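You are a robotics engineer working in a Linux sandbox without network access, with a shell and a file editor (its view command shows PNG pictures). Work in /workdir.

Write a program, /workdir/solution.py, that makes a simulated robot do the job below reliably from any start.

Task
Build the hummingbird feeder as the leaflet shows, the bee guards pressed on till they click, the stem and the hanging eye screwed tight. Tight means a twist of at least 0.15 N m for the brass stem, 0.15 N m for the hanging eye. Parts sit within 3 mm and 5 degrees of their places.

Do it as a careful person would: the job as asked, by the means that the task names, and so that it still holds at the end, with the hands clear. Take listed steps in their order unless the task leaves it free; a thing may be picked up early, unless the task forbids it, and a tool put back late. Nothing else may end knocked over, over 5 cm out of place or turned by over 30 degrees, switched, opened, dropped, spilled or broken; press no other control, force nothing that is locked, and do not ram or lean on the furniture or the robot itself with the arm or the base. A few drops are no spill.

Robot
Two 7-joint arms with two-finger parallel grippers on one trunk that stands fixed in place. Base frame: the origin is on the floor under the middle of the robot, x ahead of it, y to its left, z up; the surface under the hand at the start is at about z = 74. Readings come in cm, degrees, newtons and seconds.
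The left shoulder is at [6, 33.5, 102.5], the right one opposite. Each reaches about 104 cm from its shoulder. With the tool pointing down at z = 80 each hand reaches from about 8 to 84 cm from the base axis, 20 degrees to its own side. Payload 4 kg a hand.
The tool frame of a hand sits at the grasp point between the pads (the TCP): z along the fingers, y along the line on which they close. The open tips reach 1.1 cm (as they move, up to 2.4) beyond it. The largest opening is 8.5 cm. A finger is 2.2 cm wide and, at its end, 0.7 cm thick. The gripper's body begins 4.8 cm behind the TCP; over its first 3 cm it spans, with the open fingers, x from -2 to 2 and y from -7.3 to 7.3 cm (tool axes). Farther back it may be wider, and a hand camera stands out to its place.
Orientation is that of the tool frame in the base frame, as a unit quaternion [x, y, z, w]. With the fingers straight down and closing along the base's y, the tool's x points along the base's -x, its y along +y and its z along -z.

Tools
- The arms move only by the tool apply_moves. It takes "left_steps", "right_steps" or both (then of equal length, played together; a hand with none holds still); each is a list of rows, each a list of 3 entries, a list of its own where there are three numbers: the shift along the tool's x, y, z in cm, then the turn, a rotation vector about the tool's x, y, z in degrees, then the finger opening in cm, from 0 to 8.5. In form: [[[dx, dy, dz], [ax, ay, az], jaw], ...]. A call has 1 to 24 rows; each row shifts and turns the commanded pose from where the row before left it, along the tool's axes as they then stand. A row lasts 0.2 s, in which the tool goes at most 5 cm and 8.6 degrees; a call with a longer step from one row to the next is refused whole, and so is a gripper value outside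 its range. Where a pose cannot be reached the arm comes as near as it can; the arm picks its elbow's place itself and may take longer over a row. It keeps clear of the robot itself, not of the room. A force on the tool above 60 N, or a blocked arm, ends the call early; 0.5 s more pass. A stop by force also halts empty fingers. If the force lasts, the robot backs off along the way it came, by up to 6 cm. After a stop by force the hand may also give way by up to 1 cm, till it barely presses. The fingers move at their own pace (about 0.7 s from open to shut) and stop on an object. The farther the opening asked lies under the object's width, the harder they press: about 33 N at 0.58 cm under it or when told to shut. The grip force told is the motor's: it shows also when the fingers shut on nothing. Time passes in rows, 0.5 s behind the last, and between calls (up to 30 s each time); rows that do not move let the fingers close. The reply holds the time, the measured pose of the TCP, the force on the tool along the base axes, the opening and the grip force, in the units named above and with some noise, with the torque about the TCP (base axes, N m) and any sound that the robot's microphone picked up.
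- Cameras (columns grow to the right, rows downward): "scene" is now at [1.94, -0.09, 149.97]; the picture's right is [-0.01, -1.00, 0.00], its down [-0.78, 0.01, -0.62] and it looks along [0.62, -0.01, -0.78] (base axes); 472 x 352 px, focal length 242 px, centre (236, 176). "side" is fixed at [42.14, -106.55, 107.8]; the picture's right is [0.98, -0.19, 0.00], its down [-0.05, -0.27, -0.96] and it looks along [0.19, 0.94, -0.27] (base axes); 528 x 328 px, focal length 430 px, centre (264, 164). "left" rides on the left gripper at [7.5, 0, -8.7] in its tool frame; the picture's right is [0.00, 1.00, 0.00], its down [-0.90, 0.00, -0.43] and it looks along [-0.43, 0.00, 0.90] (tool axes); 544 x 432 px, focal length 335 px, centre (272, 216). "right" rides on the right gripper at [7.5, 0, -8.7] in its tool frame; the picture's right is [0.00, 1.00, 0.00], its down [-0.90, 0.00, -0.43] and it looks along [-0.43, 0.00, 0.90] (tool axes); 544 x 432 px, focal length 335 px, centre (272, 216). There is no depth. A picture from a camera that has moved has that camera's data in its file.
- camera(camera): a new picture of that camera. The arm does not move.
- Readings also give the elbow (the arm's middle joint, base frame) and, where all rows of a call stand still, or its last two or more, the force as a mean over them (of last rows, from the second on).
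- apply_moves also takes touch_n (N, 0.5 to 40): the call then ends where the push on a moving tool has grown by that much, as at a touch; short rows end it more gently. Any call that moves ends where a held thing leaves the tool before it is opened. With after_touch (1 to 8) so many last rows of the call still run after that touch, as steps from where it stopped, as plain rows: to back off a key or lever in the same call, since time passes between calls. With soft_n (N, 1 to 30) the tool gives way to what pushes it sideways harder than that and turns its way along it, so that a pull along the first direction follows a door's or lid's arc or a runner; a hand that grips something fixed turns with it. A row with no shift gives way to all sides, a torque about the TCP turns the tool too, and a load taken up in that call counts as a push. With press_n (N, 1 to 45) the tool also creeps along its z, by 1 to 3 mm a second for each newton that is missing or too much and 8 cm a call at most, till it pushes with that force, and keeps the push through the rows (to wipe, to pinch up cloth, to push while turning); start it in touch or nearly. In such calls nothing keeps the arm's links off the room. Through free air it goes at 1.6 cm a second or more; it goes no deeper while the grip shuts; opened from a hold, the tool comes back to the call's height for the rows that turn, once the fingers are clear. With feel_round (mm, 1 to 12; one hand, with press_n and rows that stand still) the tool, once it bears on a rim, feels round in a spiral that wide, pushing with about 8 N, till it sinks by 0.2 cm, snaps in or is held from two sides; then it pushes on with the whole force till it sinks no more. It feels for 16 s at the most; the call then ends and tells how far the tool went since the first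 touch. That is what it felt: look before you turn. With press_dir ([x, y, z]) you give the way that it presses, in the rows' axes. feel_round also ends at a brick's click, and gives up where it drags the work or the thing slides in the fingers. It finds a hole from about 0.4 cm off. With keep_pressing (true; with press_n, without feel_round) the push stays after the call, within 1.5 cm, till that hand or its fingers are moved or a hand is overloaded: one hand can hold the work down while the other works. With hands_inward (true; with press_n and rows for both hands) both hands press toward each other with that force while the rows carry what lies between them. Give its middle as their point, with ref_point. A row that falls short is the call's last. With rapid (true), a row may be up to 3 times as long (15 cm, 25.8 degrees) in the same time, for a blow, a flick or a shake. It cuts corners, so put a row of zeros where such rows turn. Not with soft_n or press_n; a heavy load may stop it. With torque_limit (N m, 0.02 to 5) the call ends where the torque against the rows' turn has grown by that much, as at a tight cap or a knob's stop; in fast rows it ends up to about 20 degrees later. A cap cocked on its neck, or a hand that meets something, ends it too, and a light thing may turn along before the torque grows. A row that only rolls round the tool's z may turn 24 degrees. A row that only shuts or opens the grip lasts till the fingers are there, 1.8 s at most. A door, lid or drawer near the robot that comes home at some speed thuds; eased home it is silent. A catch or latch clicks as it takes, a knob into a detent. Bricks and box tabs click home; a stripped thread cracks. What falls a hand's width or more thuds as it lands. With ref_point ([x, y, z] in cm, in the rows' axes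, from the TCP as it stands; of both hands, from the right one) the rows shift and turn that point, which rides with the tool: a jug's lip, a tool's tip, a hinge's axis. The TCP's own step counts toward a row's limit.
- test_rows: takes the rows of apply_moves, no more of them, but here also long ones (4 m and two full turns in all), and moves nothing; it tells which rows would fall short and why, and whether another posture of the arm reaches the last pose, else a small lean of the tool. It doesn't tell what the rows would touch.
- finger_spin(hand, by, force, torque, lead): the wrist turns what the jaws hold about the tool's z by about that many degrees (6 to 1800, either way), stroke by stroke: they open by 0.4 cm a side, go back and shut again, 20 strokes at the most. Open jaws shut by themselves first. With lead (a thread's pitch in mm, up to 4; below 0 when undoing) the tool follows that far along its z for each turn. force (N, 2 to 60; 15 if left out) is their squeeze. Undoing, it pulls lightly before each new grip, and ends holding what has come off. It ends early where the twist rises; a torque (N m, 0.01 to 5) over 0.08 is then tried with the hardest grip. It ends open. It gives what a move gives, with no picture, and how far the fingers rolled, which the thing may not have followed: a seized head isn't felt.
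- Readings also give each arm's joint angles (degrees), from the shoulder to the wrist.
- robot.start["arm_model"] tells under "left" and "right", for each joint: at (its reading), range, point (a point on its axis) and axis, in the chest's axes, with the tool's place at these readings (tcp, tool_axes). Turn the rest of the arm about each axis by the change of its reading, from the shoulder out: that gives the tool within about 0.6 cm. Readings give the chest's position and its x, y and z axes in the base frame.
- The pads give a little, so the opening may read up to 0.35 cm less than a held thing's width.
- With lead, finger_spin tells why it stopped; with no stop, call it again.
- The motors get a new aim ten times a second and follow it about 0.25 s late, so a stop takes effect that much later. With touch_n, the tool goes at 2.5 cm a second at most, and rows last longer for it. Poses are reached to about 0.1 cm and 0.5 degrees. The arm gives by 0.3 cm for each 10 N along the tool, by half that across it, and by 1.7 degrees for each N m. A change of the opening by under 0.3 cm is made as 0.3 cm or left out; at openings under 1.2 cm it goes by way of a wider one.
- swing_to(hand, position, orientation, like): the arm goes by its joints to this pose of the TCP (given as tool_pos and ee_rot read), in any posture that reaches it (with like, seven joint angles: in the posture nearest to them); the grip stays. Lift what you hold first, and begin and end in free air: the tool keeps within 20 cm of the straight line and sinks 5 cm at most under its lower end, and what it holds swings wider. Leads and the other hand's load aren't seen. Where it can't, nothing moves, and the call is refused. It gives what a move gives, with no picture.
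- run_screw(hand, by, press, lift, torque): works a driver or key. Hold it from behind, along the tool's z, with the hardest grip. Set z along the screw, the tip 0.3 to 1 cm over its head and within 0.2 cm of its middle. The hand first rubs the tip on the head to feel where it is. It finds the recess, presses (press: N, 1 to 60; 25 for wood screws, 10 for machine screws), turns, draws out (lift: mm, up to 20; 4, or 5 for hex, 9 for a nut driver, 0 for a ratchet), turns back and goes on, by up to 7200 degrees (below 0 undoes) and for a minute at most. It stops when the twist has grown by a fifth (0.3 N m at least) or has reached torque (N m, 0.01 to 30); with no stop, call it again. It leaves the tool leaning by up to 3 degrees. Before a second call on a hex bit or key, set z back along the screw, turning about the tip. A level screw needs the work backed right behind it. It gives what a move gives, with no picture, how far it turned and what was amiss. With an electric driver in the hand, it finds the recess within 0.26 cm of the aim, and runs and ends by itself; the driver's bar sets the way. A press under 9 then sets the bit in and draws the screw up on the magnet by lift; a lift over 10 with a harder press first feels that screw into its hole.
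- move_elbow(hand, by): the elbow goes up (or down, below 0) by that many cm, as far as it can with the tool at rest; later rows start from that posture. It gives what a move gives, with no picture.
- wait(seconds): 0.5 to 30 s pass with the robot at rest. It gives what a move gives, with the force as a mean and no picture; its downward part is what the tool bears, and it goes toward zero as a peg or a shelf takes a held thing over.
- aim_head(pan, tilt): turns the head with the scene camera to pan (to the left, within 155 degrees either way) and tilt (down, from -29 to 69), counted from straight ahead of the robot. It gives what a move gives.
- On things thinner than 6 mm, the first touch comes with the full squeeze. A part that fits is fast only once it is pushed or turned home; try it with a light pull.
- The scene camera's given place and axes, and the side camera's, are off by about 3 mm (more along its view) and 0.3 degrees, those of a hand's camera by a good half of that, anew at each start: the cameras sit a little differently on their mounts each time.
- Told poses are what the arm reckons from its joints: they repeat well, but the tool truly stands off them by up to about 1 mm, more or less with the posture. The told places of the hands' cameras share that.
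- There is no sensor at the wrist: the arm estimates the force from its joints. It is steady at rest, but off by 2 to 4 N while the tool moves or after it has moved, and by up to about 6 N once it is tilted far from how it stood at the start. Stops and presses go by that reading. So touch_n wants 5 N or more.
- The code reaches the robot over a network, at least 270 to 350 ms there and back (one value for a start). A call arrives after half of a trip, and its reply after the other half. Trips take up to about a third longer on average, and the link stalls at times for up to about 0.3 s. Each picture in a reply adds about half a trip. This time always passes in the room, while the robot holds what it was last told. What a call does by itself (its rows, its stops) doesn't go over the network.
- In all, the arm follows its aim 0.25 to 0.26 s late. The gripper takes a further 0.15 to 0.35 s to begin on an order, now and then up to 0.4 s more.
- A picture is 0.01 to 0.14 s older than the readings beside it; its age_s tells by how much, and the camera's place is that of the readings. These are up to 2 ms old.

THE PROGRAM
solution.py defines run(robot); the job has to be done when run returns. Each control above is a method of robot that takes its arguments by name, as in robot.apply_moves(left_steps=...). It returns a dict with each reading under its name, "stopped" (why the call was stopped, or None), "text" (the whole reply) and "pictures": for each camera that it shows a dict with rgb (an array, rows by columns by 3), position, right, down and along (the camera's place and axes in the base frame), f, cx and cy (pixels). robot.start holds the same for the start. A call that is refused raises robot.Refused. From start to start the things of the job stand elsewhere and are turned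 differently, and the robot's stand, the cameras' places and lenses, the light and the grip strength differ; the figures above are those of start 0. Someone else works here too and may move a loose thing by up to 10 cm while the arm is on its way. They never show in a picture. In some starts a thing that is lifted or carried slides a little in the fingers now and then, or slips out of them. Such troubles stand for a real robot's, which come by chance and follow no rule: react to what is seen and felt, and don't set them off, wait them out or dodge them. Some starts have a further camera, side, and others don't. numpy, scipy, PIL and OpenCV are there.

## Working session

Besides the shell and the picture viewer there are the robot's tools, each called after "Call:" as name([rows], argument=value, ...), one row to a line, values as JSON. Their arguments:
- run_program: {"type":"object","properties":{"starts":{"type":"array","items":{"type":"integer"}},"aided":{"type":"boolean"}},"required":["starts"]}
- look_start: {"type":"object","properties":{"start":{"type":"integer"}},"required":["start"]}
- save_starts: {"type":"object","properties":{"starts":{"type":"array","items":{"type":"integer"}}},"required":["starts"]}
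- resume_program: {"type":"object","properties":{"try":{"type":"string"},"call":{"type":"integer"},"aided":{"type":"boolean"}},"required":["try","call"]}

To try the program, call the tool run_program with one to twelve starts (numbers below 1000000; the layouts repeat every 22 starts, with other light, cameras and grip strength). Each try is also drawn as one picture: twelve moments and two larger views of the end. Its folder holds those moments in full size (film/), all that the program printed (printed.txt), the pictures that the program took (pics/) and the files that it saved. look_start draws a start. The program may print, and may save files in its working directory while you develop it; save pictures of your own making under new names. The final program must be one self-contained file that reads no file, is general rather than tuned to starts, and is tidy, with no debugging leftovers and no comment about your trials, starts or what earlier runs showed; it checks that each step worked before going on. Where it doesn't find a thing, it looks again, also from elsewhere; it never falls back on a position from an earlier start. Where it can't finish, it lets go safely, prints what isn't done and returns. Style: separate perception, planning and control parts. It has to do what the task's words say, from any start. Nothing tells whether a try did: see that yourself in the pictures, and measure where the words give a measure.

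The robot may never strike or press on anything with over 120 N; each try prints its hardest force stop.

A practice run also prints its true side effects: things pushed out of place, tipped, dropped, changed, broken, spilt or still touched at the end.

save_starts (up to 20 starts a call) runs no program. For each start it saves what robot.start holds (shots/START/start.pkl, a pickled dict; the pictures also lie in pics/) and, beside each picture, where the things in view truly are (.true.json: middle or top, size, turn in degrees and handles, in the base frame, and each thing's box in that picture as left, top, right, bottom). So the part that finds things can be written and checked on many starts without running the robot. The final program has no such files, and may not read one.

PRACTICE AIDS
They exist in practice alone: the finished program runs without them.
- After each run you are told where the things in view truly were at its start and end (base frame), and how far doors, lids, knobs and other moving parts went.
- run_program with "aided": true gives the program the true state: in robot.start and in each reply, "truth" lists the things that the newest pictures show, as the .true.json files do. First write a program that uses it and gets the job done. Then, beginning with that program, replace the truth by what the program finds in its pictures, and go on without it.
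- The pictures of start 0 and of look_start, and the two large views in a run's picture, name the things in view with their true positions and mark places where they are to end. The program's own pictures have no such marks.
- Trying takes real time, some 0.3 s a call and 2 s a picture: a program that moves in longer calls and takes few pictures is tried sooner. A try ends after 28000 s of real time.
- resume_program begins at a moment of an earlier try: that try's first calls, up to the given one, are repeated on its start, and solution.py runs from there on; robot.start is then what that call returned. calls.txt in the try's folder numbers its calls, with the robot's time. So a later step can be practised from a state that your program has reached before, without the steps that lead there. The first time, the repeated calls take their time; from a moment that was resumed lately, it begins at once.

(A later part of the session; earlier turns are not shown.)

```bash
cd /workdir; cat src/d_control.py
```

```text
# ======================================================================================
# Control
# ======================================================================================

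NAME = {"dish": "nectar dish", "ring": "perch ring", "cover": "cover", "stem": "brass stem",
        "flower": "flower", "guard": "bee guard", "moat": "ant moat", "eye": "hanging eye"}
SNAP_FORCES, HOLD_FORCE, GIVE = (26, 36), 20, 0.06
RING_SAG = 2.5
TIGHT = {"stem": 0.2, "eye": 0.3}
MOST_FAILURES = 12


class Trouble(Exception):
    """A step went wrong; it may be tried again."""


class Obstructed(Trouble):
    """A step went wrong that may succeed with the feeder standing elsewhere."""


MISHAPS = (Trouble, ValueError, IndexError, cv2.error)  # a poor picture can make a fit break down


class Link:
    """The robot, its latest readings, and whether it has heard a click."""

    def __init__(self, robot):
        self.robot = robot
        self.readings = dict(robot.start)
        self.clicked = False

    def call(self, name, **arguments):
        try:
            reply = getattr(self.robot, name)(**arguments)
        except self.robot.Refused as refusal:
            raise Trouble(f"the robot refused: {refusal}") from refusal
        self.readings.update(reply)
        self.clicked |= bool(re.search("heard:.*(snap|click)", reply["text"]))
        return reply


@dataclass
class Load:
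    """A part in a hand: its pose in the tool frame, how it is to rest when it is put down, and how far it may sag."""
    kind: str
    pose: np.ndarray
    attitude: np.ndarray
    width: float
    release: float
    sag: float
    view: View = None


class Arm:
    """One arm with its gripper and its camera."""

    def __init__(self, link, hand):
        self.link, self.hand = link, hand
        chest = shift(link.readings["chest position"])
        chest[:3, :3] = np.transpose(link.readings["chest axes"])
        self.chain = Chain(link.readings["arm_model"][hand], chest)
        self.home = shift([48, 46 * SIDE[hand], TABLE + 24]) @ tool_pose(90 * SIDE[hand])
        self.mount = inverse(self.pose) @ camera_pose(link.readings["pictures"][hand])
        self.aim, self.jaw = self.pose, OPEN
        self.load = None
        self.table = None
        self.mount_error = np.zeros(3)

    def reading(self, name):
        return np.array(self.link.readings[f"{self.hand}_{name}"], float)

    @property
    def pose(self):
        pose = shift(self.reading("tool_pos"))
        pose[:3, :3] = Rotation.from_quat(self.reading("ee_rot")).as_matrix()
        return pose

    @property
    def joints(self):
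        return self.reading("joint angles")

    @property
    def width(self):
        return float(self.reading("width"))

    @property
    def held(self):
        return Part(self.load.kind, self.pose @ self.load.pose)

    @property
    def boxes(self):
        """The room that the gripper and its load take up."""
        boxes = gripper_boxes(max(self.width, self.jaw))
        if self.load:
            points = carry(self.load.pose, CLOUD[self.load.kind])
            boxes.append(np.c_[points.min(axis=0), points.max(axis=0) + self.load.sag * Z])
        return boxes

    def picture(self):
        """A new picture; its camera's place also tells where the tool has come to rest."""
        picture = self.link.call("camera", camera=self.hand)["pictures"][self.hand]
        pose = camera_pose(picture) @ inverse(self.mount)
        self.link.readings[f"{self.hand}_tool_pos"] = place_of(pose)
        self.link.readings[f"{self.hand}_ee_rot"] = Rotation.from_matrix(pose[:3, :3]).as_quat()
        return picture

    def view_of(self, picture):
        return View(picture, self.pose, self.width, self.table, self.mount_error)

    def look(self):
        return self.view_of(self.picture())

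    def play(self, poses, jaws=None, **options):
        """Leads the tool through poses, one row each; gives the last reply."""
        steps = [inverse(before) @ after for before, after in zip([self.aim, *poses], poses)]
        rows = [[place_of(step).tolist(), rotation_vector(step).tolist(), jaw]
                for step, jaw in zip(steps, jaws or [self.jaw] * len(steps))]
        for first in range(0, len(rows), 24):
            reply = self.link.call("apply_moves", **{f"{self.hand}_steps": rows[first:first + 24]}, **options)
            self.aim = self.pose if reply["stopped"] else poses[min(first + 24, len(rows)) - 1]
            if self.load and self.width < 0.55 * self.load.width:
                kind, self.load = self.load.kind, None
                raise Trouble(f"the {NAME[kind]} slipped out of the fingers")
            if reply["stopped"]:
                break
        return reply

    def move(self, *corners):
        """Goes through free air by straight legs, making up for half of the error that the arm stood at."""
        self.aim = blend(self.aim[None], self.pose[None], [0.5])[0, 0]
        legs = zip([self.aim, *corners], corners)
        reply = self.play([pose for leg in legs for pose in path(*leg, 3 if self.load else 4.5, 8, eased=True)])
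        if reply["stopped"] or np.linalg.norm(place_of(self.pose) - place_of(corners[-1])) > 2.5:
            raise Trouble(f"the {self.hand} arm didn't get through: {reply['stopped']}")

    def settle(self, pose):
        """Goes to a nearby pose and takes out what is left of the error."""
        for _ in range(3):
            error = inverse(self.pose) @ pose
            if np.linalg.norm(place_of(error)) > 0.13 or np.linalg.norm(rotation_vector(error)) > 0.7:
                self.move(pose)

    def feel(self, goal, force, stride=0.25):
        """Goes toward a goal, but stops at a touch of this force."""
        length = np.linalg.norm(place_of(goal) - place_of(self.aim))
        return self.play(path(self.aim, goal, max(stride, length / 23), 4), touch_n=force)

    def feel_round(self):
        """Slides round in a small spiral under a downward push, till the load sinks onto what it rests on."""
        self.play([self.aim] * 2, press_n=10, feel_round=4, press_dir=(-self.aim[2, :3]).tolist())
        self.aim = self.pose

    def rise(self, height):
        self.move(shift(height * Z) @ self.aim)

    def grip(self, jaw):
        self.jaw = jaw
        self.play([self.aim] * 2)

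    def let_go(self):
        release, self.load = self.load.release, None
        self.grip(release)

    def twist_released(self, jaw):
        """Opens the fingers; gives the clockwise twist in N m that they bore till then."""
        self.link.call("wait", seconds=0.5)
        before = self.reading("moment")[2]
        self.grip(jaw)
        self.link.call("wait", seconds=0.5)
        return before - self.reading("moment")[2]

    def unwind(self):
        """At home, brings the joints back to their usual posture."""
        if abs(self.joints - PARK_JOINTS).max() > 25:
            self.link.call("swing_to", hand=self.hand, position=place_of(self.home).tolist(),
                           orientation=Rotation.from_matrix(self.home[:3, :3]).as_quat().tolist(),
                           like=PARK_JOINTS.tolist())
            self.aim = self.home


class Job:
    """Carries out the leaflet's steps, checks each, and tries again where one fails."""

    def __init__(self, robot):
        self.link = Link(robot)
        self.arms = {hand: Arm(self.link, hand) for hand in SIDE}
        self.arm = self.arms["left"]
        self.scene = Scene()
        self.site = BEST_SITE
        self.unfinished = None
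        self.last_grasp = np.eye(4)
        self.failures, self.pushed = 0, False

    @property
    def feeder(self):
        return self.scene.feeder

    def other(self, arm):
        return next(other for other in self.arms.values() if other is not arm)

    # ---- getting about

    def travel(self, arm, goal, jaw=None):
        """Takes a tool to a goal past everything known, with as much room as is to be had."""
        arm.jaw = arm.jaw if jaw is None else jaw
        obstacles = np.vstack([self.scene.obstacles(), gripper_points(self.other(arm))])
        for need in (1.5, 0.8, 0.3):
            corners = plan_travel(arm, goal, obstacles, need)
            if corners is not None:
                return arm.move(*corners)
            if arm.width > arm.jaw + 0.5 and not arm.load:
                arm.grip(arm.jaw)
        raise Trouble(f"no free way for the {arm.hand} arm")

    def park(self, arm):
        """Takes an arm home, out of the other one's way."""
        if gap(place_of(arm.pose), place_of(arm.home)) > 3 or arm.pose[2, 3] < arm.home[2, 3] - 3:
            try:
                self.travel(arm, arm.home)
            except Trouble:
                with suppress(Trouble):
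                    arm.move(at_height(arm.pose, max(arm.pose[2, 3], arm.home[2, 3] + 4)))
        with suppress(Trouble):
            arm.unwind()

    def use(self, hand):
        """Gives the arm that is to work next, with the other one out of its way."""
        self.arm = self.arms[hand]
        self.park(self.other(self.arm))
        return self.arm

    # ---- looking

    def sweep(self, close):
        """Leads each camera over its half of the table; gives the arm at every stop that it gets to."""
        for hand, side in SIDE.items():
            arm = self.use(hand)
            self.park(arm)
            for pose in survey_poses(side, close):
                try:
                    self.travel(arm, pose, OPEN)
                except Trouble:
                    continue
                yield arm

    def first_look(self):
        """Learns the cameras' places and colours, the table top and where the parts lie."""
        shots = [(arm, arm.picture(), arm.pose, arm.width) for arm in self.sweep(close=False)]
        for arm in self.arms.values():
            own = [shot[1:] for shot in shots if shot[0] is arm]
            arm.table = np.median([table_colour(picture) for picture, _, _ in own], axis=0)
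            arm.mount_error = np.median([mount_error(View(*shot, arm.table), shot[2])[0] for shot in own], axis=0)
            for shot in own:
                view = View(*shot, arm.table, arm.mount_error)
                self.scene.note(view)
                self.scene.chart(view)
        self.scene.finish_chart()

    def look_over(self, place, height=22, yaw=None, slant=0, arm=None):
        """A view of a place from above, by the given arm or a near one."""
        arm = arm or self.use((self.arm if SIDE[self.arm.hand] * place[1] > -12 else self.other(self.arm)).hand)
        pose = plan_look(arm, self.scene, place, height, yaw, slant)
        if pose is None:
            raise Trouble("no way to look there")
        self.travel(arm, pose, OPEN)
        return arm.look()

    def search(self, kind):
        """Looks over the table till enough parts of a kind are known; after repeated failures, over all of it."""
        for close in (True, False):
            stops, thorough = self.sweep(close), close and self.failures % 4 == 3
            while (thorough or self.scene.missing(kind)) and (arm := next(stops, None)):
                self.scene.note(arm.look())

    def find_feeder(self):
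        """Finds the feeder again; gives the view of it."""
        for height, yaw in ((26, None), (32, 90), (32, -90)):
            view = self.look_over(self.feeder.place, height, yaw)
            if self.feeder.follow(view):
                self.scene.note(view)
                return view
        raise Trouble("the feeder isn't to be seen")

    def look_round(self, height, slant):
        """Slanting views of the feeder from four sides, shifted so that they agree on its place."""
        views, places = [], []
        for yaw in (90, 180, -90, 0):
            views.append(self.look_over(self.feeder.place, height, yaw, slant))
            self.feeder.follow(views[-1])
            places.append(self.feeder.place.copy())
        middle = np.median(places, axis=0)
        self.feeder.pose = shift(middle - self.feeder.place) @ self.feeder.pose
        for view, place in zip(views, places):
            view.eye += (middle - place) * (gap(middle, place) < 0.6)
        return views

    # ---- handling loose parts

    def plan_take(self, parts):
        """One of these parts and a grasp for it, if need be from the arms' home postures."""
        for _ in range(2):
            for part in sorted(parts, key=lambda part: gap(part.middle, place_of(self.arm.pose))):
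                grasp = plan_grasp(self.arms.values(), part, self.scene)
                if grasp:
                    self.last_grasp = grasp.pose
                    return part, grasp
            self.park(self.arm)
        self.rescue(parts[0])
        raise Trouble(f"no way to take the {NAME[parts[0].kind]}")

    def sight(self, arm, part):
        """The part as seen from close by, in place of what was known of it."""
        if part in self.scene.loose:
            self.scene.loose.remove(part)
        for height in (None, 13, 24):
            view = self.look_over(part.middle, height + RADIUS[part.kind], arm=arm) if height else arm.look()
            seen = [found for found in self.scene.note(view)
                    if found.kind == part.kind and gap(found.middle, part.middle) < 12]
            if seen:
                return min(seen, key=lambda found: gap(found.middle, part.middle))
        raise Trouble(f"the {NAME[part.kind]} isn't where it was")

    def take(self, parts):
        """Grips one of these parts; gives the arm, and what the grasp is good for."""
        for _ in range(4):
            expected, grasp = self.plan_take(parts)
            arm = self.use(grasp.hand)
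            self.travel(arm, lookout(expected, grasp.pose), grasp.handle.opening)
            parts = [self.sight(arm, expected)]
            grasp = plan_grasp([arm], parts[0], self.scene)
            if grasp and gap(parts[0].middle, expected.middle) < 2.5:
                self.pinch(arm, parts[0], grasp)
                return arm, grasp.purpose
        raise Trouble(f"the {NAME[parts[0].kind]} can't be got at")

    def pinch(self, arm, part, grasp):
        """Lowers the open fingers round a part, shuts them, and checks by width and by sight what they hold."""
        handle, rescuing, self.last_grasp = grasp.handle, grasp.purpose == "rescue", grasp.pose
        depth = part.points[:, 2].max() - TABLE - lowest(grasp.pose, finger_boxes(handle.opening))
        above = shift(max(2.5, depth + 1) * Z) @ grasp.pose
        self.travel(arm, above, handle.opening)
        arm.settle(above)
        if arm.feel(grasp.pose, 9, 0.5)["stopped"] and (raised := arm.pose[2, 3] - grasp.pose[2, 3]) > 0.4:
            if part.kind != "cover" or raised > 1.6:
                raise Trouble(f"the fingers met something over the {NAME[part.kind]}")
            # The cover rests on something, so it has to be laid flat before it is fitted.
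            part, grasp.purpose, rescuing = Part(part.kind, shift(raised * Z) @ part.pose), "rescue", True
< truncated lines 350-422 >
...ts seat it is entered, from elsewhere it is rescued."""
        views = self.look_round(19, 15)
        for port in self.feeder.free_ports(kind):
            self.feeder.add(kind, port=port)
            if sum(self.feeder.shows(view, kind, port) for view in views) >= 3:
                self.unfinished = kind, port
                return
            self.feeder.drop(kind, port)
        stray = find_stray(self.scene, views, kind)
        if not stray and kind == "moat":
            stray = find_stray(self.scene, views + self.look_round(11, 45), kind)
        if stray:
            self.rescue(stray)

    def fetch(self, kind):
        """Gets a part into a hand so that it can be fitted, after standing it up or bringing it nearer."""
        self.search(kind)
        parts = self.scene.likeliest(kind)
        if not parts:
            raise Obstructed(f"no {NAME[kind]} is to be seen")
        for _ in range(6):
            arm, purpose = self.take(parts)
            if purpose == "fit" and (kind == "dish" or plan_seating(arm, self.scene)):
                return arm
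            parts = [self.put_down(arm)]
        raise Obstructed(f"no fit grip on the {NAME[kind]}")

    # ---- fitting

    def place_dish(self):
        """Clears a site between the arms and stands the dish on it."""
        self.search("dish")
        for dish in self.scene.known("dish")[:1]:
            self.site, in_the_way = plan_site(self.scene, dish)
            for part in in_the_way:
                self.put_down(self.take([part])[0])
            if gap(self.site, dish.middle) > 1:
                self.put_down(self.fetch("dish"), self.site)
        self.scene.note(self.look_over(self.site))
        for dish in self.scene.known("dish"):
            if gap(self.site, dish.middle) < 2:
                self.scene.remove(dish)
                self.scene.feeder = Feeder(dish.middle)
                return
        raise Trouble("the dish isn't on its site")

    def line_up(self, arm):
        """Brings the held part near its seat and sights both; gives the seated tool pose and the port."""
        load = arm.load
        for _ in range(3):
            plan = plan_seating(arm, self.scene)
            if plan is None:
                break
            seated, port = plan
            self.travel(arm, plan_hover(arm, self.scene, seated, self.feeder.marks(port)))
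            view = arm.look()
            if has_slid(view, arm.held) or abs(arm.width - load.width) > 0.28:
                load.sag = RADIUS[load.kind] * (1 if load.kind == "ring" else 0.4)
                raise Trouble(f"the {NAME[load.kind]} has slid in the fingers")
            view = view.behind(arm.held)
            if not self.feeder.follow(view):
                raise Trouble("the feeder isn't where it was")
            target = self.feeder.place if port is None else self.feeder.port_place(view, port)
            miss = (target - place_of(seated @ load.pose)) * [1, 1, 0]
            if np.linalg.norm(miss) < 1:
                return shift(miss) @ seated, port
        raise Obstructed(f"the {NAME[load.kind]} can't be brought over its place")

    def insert(self, arm, seated):
        """Lowers the held part till it rests; where it catches on the way in, it is felt into place."""
        kind = arm.load.kind
        rest = shift(SHORT_OF_SEAT.get(kind, 0) * Z) @ seated
        entry = shift((ENTRY[kind] - SEAT[kind] + 0.6) * Z) @ seated
        arm.move(at_height(entry, max(arm.pose[2, 3], entry[2, 3])), entry)
        for _ in range(2):
            arm.settle(entry)
            arm.feel(shift(-(0.5 if kind in THREAD_TRAVEL else 0.25) * Z) @ rest, 11, 0.15)
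            if arm.pose[2, 3] > rest[2, 3] + 0.3:
                arm.feel_round()
            if arm.pose[2, 3] < rest[2, 3] + 0.3:
                return
            arm.move(at_height(arm.aim, entry[2, 3]))
        raise Trouble(f"the {NAME[kind]} doesn't go on")

    def put_on(self, kind):
        """Fetches a part and sets it on its seat; a threaded one is given its first half turn."""
        arm = self.fetch(kind)
        seated, port = self.line_up(arm)
        self.insert(arm, seated)
        self.feeder.add(kind, arm.held.pose, port)
        self.unfinished = kind, port
        if kind in THREAD_TRAVEL:
            arm.load = None
            self.stroke(arm, arm.aim, TURNING_GRIP[kind][1])
        else:
            arm.let_go()
            arm.rise(7)
            self.confirm(kind, port)

    def confirm(self, kind, port):
        """Checks in a picture, and if need be in more, that a part is on its seat."""
        for yaw in (0, 90, -90) if kind in BIG else (None, 90, -90):
            view = self.arm.look() if yaw is None else self.look_over(self.feeder.place, 22, yaw or None)
            if self.feeder.shows(view, kind, port):
                return
        self.feeder.drop(kind, port)
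        self.unfinished = None
        raise Trouble(f"the {NAME[kind]} isn't seen on its place")

    def press_home(self, port):
        """Presses a guard down with the shut fingertips, harder each time, till it has clicked."""
        arm = self.arm
        pose = plan_press(arm, self.scene, port)
        if pose is None:
            raise Obstructed("no way to press the bee guard")
        self.travel(arm, shift(1.2 * Z) @ pose, SHUT)
        arm.settle(shift(1.2 * Z) @ pose)
        for force in SNAP_FORCES:
            arm.feel(shift(-(force * GIVE + 0.6) * Z) @ pose, force, 0.11)
            if self.link.clicked:
                break
        home = self.link.clicked or abs(arm.pose[2, 3] - pose[2, 3]) < 0.1
        self.link.clicked = False
        arm.rise(4)
        if not home:
            raise Trouble("the bee guard didn't click")

    def install(self, kind, number):
        """Puts parts of a kind on and makes them fast, up to a number; after trouble it goes on from where they are."""
        while self.unfinished or self.feeder.count(kind) < number:
            if self.unfinished:
                self.confirm(*self.unfinished)
            elif self.scene.missing(kind) or self.failures > 1:
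                self.retrieve(kind)
            if not self.unfinished:
                self.put_on(kind)
            if kind == "guard":
                self.press_home(self.unfinished[1])
            elif kind in THREAD_TRAVEL:
                self.screw_down(kind)
                {"stem": self.tighten_stem, "eye": self.tighten_eye}[kind]()
            self.unfinished = None

    # ---- screwing

    def stroke(self, arm, start, opening):
        """Grips at a pose, gives half a turn under a light push, lets go and turns back."""
        arm.jaw = opening
        turns = [turn(Z, angle, place_of(start)) @ start for angle in np.linspace(0, -180, 22)]
        closing = [start] * 2 if arm.width > opening - 0.5 else []
        poses = closing + [shift(-0.4 * Z * bool(closing)) @ pose for pose in turns] + [turns[-1]] + turns[::-1]
        jaws = ([opening, SHUT] if closing else []) + [SHUT] * (len(turns) + 1) + [opening] * len(turns)
        if arm.play(poses, jaws)["stopped"]:
            raise Trouble("a turn was stopped")

    def turning_pose(self, kind):
        """The pose on the feeder's axis in which the working hand, turned as it is, grips the part on top."""
        return upright(self.feeder.place, TABLE + TURNING_GRIP[kind][0]) @ tool_pose(split(self.arm.aim[None])[1][0])

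    def reach_over(self, kind):
        """Brings the open fingers round the stem's collar or the eye's ring, unless they are there."""
        arm = self.arm
        if np.linalg.norm(place_of(arm.pose) - place_of(self.turning_pose(kind))) > 2.5:
            view = self.find_feeder()
            if kind == "eye":
                self.feeder.find_eye(view)
            arm = self.arm
            pose = plan_turning_grip(arm, self.feeder, kind)
            if pose is None:
                raise Obstructed(f"no way to turn the {NAME[kind]}")
            self.travel(arm, shift(5 * Z) @ pose, TURNING_GRIP[kind][1])
            if arm.feel(pose, 9)["stopped"]:
                raise Trouble(f"the fingers met the {NAME[kind]}")
        return arm

    def sight_feeder(self, arm):
        view = arm.look()
        if not self.feeder.follow(view):
            raise Trouble("the feeder isn't to be seen")
        return view

    def screw_down(self, kind):
        """Turns a part down its thread till the whole feeder has twice turned along with it."""
        arm = self.reach_over(kind)
        dragged = 0
        for _ in range(14):
            spin = azimuth(self.feeder.pose[:3, 0])
            self.sight_feeder(arm)
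            dragged += abs(wrap(azimuth(self.feeder.pose[:3, 0]) - spin, 72)) > 10
            if dragged == 2:
                return
            self.stroke(arm, self.turning_pose(kind), TURNING_GRIP[kind][1])

    def hold_down(self, arm):
        """Has the other hand press the cover down with its shut fingertips, while this one looks on."""
        holder = self.other(arm)
        if not self.feeder.find_ports(self.sight_feeder(arm)):
            raise Trouble("the cover's ports aren't to be seen")
        pose = plan_hold(holder, arm, self.scene)
        if pose is None:
            raise Obstructed("no way to hold the feeder")
        self.travel(holder, pose @ shift(-12 * Z), SHUT)
        holder.settle(shift(2.5 * Z) @ pose)
        holder.feel(shift(-0.6 * Z) @ pose, 6)
        if abs(holder.pose[2, 3] - pose[2, 3]) > 0.5:
            raise Trouble("the holding fingers didn't meet the cover")
        holder.feel(shift(-HOLD_FORCE * GIVE * Z) @ holder.aim, 1.5 * HOLD_FORCE)
        self.feeder.follow(arm.look())

    def wrench(self, arm, kind, swing, opening):
        """Grips, swings about the feeder's axis and lets go; tells whether the twist was enough."""
        arm.grip(SHUT)
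        arm.play(self.arc(arm, swing, 2.7), torque_limit=0.6)
        twist = arm.twist_released(opening)
        print(f"The {NAME[kind]} took a twist of {twist:.2f} N m.")
        return twist >= TIGHT[kind]

    def arc(self, arm, swing, step):
        count = int(np.ceil(abs(swing) / step))
        return [turn(Z, -swing * (row + 1) / count, self.feeder.place) @ arm.aim for row in range(count)]

    def back_off(self, arm, height):
        arm.rise(height)
        holder = self.other(arm)
        holder.rise(3)
        holder.move(holder.aim @ shift(-10 * Z))

    def tighten_stem(self):
        """Tightens the stem by its nut; the fingers slip over its corners, so swings of different length are tried."""
        arm = self.arm
        arm.move(at_height(arm.aim, TABLE + 21))
        self.hold_down(arm)
        swings = (42, 51, 60, 33, 46, 55)
        start = plan_nut_grip(arm, self.other(arm), self.scene, max(swings))
        if start is None:
            raise Obstructed("no way to grip the stem's nut")
        self.travel(arm, shift(12 * Z) @ start, NUT_OPENING)
        arm.settle(shift(3 * Z) @ start)
        arm.feel(start, 10)
        verdicts = []
        for swing in swings:
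            verdicts.append(self.wrench(arm, "stem", swing, NUT_OPENING))
            if len(verdicts) > 1 and any(verdicts):
                return self.back_off(arm, 12)
            arm.play(self.arc(arm, wrap(azimuth(arm.aim[:3, 1]) - azimuth(start[:3, 1])), 7))
        raise Trouble("the brass stem isn't tight")

    def tighten_eye(self):
        """Turns the eye on by short swings, with the feeder held, till it bears enough twist."""
        arm = self.reach_over("eye")
        self.hold_down(arm)
        for swing in (28, 17, 17, 17, 17, 17):
            arm.settle(self.turning_pose("eye"))
            if self.wrench(arm, "eye", swing, TURNING_GRIP["eye"][1]):
                return self.back_off(arm, 5)
        raise Trouble("the hanging eye isn't tight")

    # ---- the whole

    def free_hand(self, arm):
        """Puts down what a hand holds, or else opens it a little and draws it up."""
        if arm.load:
            self.put_down(arm)
        elif arm.pose[2, 3] < TABLE + 22:
            arm.grip(max(arm.jaw, min(arm.width + 1.5, OPEN)))
            with suppress(Trouble):
                arm.move(plan_rise(arm, 8))

    def withdraw(self):
        """Takes both hands home, empty; a part for which no place is found is lowered where it is."""
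        for arm in (self.arm, self.other(self.arm)):
            with suppress(Trouble):
                self.free_hand(arm)
            with suppress(Trouble):
                if arm.load:
                    arm.feel(shift((TABLE - arm.held.bottom) * Z) @ arm.aim, 7)
                    arm.let_go()
                    arm.rise(10)
                self.park(arm)

    def recover(self, trouble):
        """Empties the hands, draws them clear, looks at what may have changed, and moves the feeder if need be."""
        self.scene.failed_grasps.append(self.last_grasp)
        for arm in (self.arm, self.other(self.arm)):
            self.free_hand(arm)
        place = place_of(self.arm.pose)
        if self.failures > 1:
            self.park(self.arm)
        self.scene.note(self.look_over(place))
        if self.feeder:
            self.find_feeder()
            if isinstance(trouble, Obstructed) and self.feeder.count("ring"):
                self.push_feeder()

    def attempt(self, step, *arguments):
        """Does a step, with a recovery after each failure, till it has worked or has failed too often."""
        last, self.failures, self.pushed, self.scene.failed_grasps = None, 0, False, []
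        while self.failures < MOST_FAILURES:
            try:
                if last:
                    self.recover(last)
                return step(*arguments)
            except MISHAPS as trouble:
                print(f"Trouble: {trouble}.")
                last = trouble
                self.failures += 1
        raise last

    def steps(self):
        """The leaflet's steps in their order: what each achieves, its method and that method's arguments."""
        yield "the nectar dish set in place", self.place_dish, ()
        for kind in ("ring", "cover", "stem", "flower", "guard", "moat", "eye"):
            way = "screwed tight" if kind in THREAD_TRAVEL else "pressed on" if kind == "guard" else "put on"
            for number in range(1, COUNT[kind] + 1):
                name = f"{NAME[kind]} {number}" if kind in ON_PORT else f"the {NAME[kind]}"
                yield f"{name} {way}", self.install, (kind, number)

    def build(self):
        """Does all steps, or as many as can be done, and ends with both hands empty and clear."""
        left = list(self.steps())
        try:
            self.first_look()
            while left:
                self.attempt(left[0][1], *left[0][2])
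                left.pop(0)
            print("The feeder is built.")
        except MISHAPS:
            print("Not done: " + ", ".join(step[0] for step in left) + ".")
        self.withdraw()


def run(robot):
    Job(robot).build()
```

```bash
cd /workdir; sed -n 345,428p src/d_control.py
```

```text
        if arm.feel(grasp.pose, 9, 0.5)["stopped"] and (raised := arm.pose[2, 3] - grasp.pose[2, 3]) > 0.4:
            if part.kind != "cover" or raised > 1.6:
                raise Trouble(f"the fingers met something over the {NAME[part.kind]}")
            # The cover rests on something, so it has to be laid flat before it is fitted.
            part, grasp.purpose, rescuing = Part(part.kind, shift(raised * Z) @ part.pose), "rescue", True
        arm.grip(SHUT)
        self.scene.remove(part)
        if abs(arm.width - handle.width) > 0.2 + (0.22 if rescuing else 0.12) * handle.width:
            arm.grip(handle.opening)
            raise Trouble(f"the fingers missed the {NAME[part.kind]}")
        pose = centred(part, grasp, arm.pose)
        view = arm.look()
        measured = None if rescuing else measure_held(view, Part(part.kind, pose))
        release = handle.opening + 1.8 * (grasp.purpose == "raise" and part.kind == "eye")
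        arm.load = Load(part.kind, inverse(arm.pose) @ (pose if measured is None else measured),
                        next_attitude(part, grasp), arm.width, release, RING_SAG * (part.kind == "ring"))
        arm.load.view = view.behind(arm.held)

    def put_down(self, arm, place=None):
        """Rests the held part on the table, at the given place or a free one within easy reach."""
        pose = plan_put_down(arm, self.scene, self.site if self.feeder is None else self.feeder.place, place)
        if pose is None:
            raise Trouble(f"no place to put the {NAME[arm.load.kind]}")
        self.travel(arm, shift(1.5 * Z) @ pose)
        arm.feel(shift(-0.25 * Z) @ pose, 7, 0.15)
        part = arm.held
        self.scene.loose.append(part)
        arm.let_go()
        arm.rise(max(3, part.points[:, 2].max() - lowest(arm.pose, arm.boxes) - TABLE + 1.5))
        return part

    def rescue(self, part):
        """Frees a part that is hemmed in: the feeder is pushed away from it, or it is picked out and put down."""
        ringed = self.feeder and self.feeder.count("ring")
        beside = ringed and self.feeder.room_to(part) < 3 and part.bottom < TABLE + 1.5
        grasp = plan_grasp(self.arms.values(), part, self.scene, hemmed_in=True)
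        if part.kind == "flower" and part.bottom > TABLE + 3 and (not grasp or grasp.cost > 5):
            self.make_room(part)
        if beside and (not grasp or part.bottom < TABLE + 0.7 and not self.pushed):
            self.push_feeder(part)
            self.scene.note(self.look_over(part.middle))
        elif grasp:
            arm = self.use(grasp.hand)
            self.pinch(arm, part, grasp)
            self.put_down(arm)
        else:
            raise Obstructed(f"the {NAME[part.kind]} can't be got at")

    def make_room(self, stray):
        """Where a fitted flower hems in a stray one, lifts it off again and starts anew."""
        if plan := plan_clearing(self.arms.values(), self.scene, stray):
            flower, port, grasp = plan
            arm = self.use(grasp.hand)
            self.pinch(arm, flower, grasp)
            self.feeder.drop("flower", port)
            self.put_down(arm)
            raise Trouble("a flower had to come off again")

    def push_feeder(self, away_from=None):
        """Slides the feeder to a better site, with the open fingers against its perch."""
        self.pushed = True
        plan = plan_push(self.arms.values(), self.scene, away_from)
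        if plan is None:
            raise Trouble("no way to push the feeder")
        hand, start, push = plan
        arm = self.use(hand)
        self.travel(arm, shift(4 * Z) @ start, OPEN)
        if arm.feel(start, 8)["stopped"]:
            raise Trouble("the fingers met something beside the perch")
        arm.feel(shift(push + 1.3 * unit(push)) @ start, 15)
        self.feeder.pose = shift(place_of(arm.pose) - place_of(start) - 1.3 * unit(push)) @ self.feeder.pose
        self.feeder.pose = at_height(self.feeder.pose, TABLE)
        back = shift(-unit(push)) @ arm.aim
        arm.move(back, shift(6 * Z) @ back)
        self.find_feeder()

    def retrieve(self, kind):
        """Looks for a lost part on and beside the feeder: on its seat it is entered, from elsewhere it is rescued."""
        views = self.look_round(19, 15)
        for port in self.feeder.free_ports(kind):
            self.feeder.add(kind, port=port)
            if sum(self.feeder.shows(view, kind, port) for view in views) >= 3:
                self.unfinished = kind, port
                return
```

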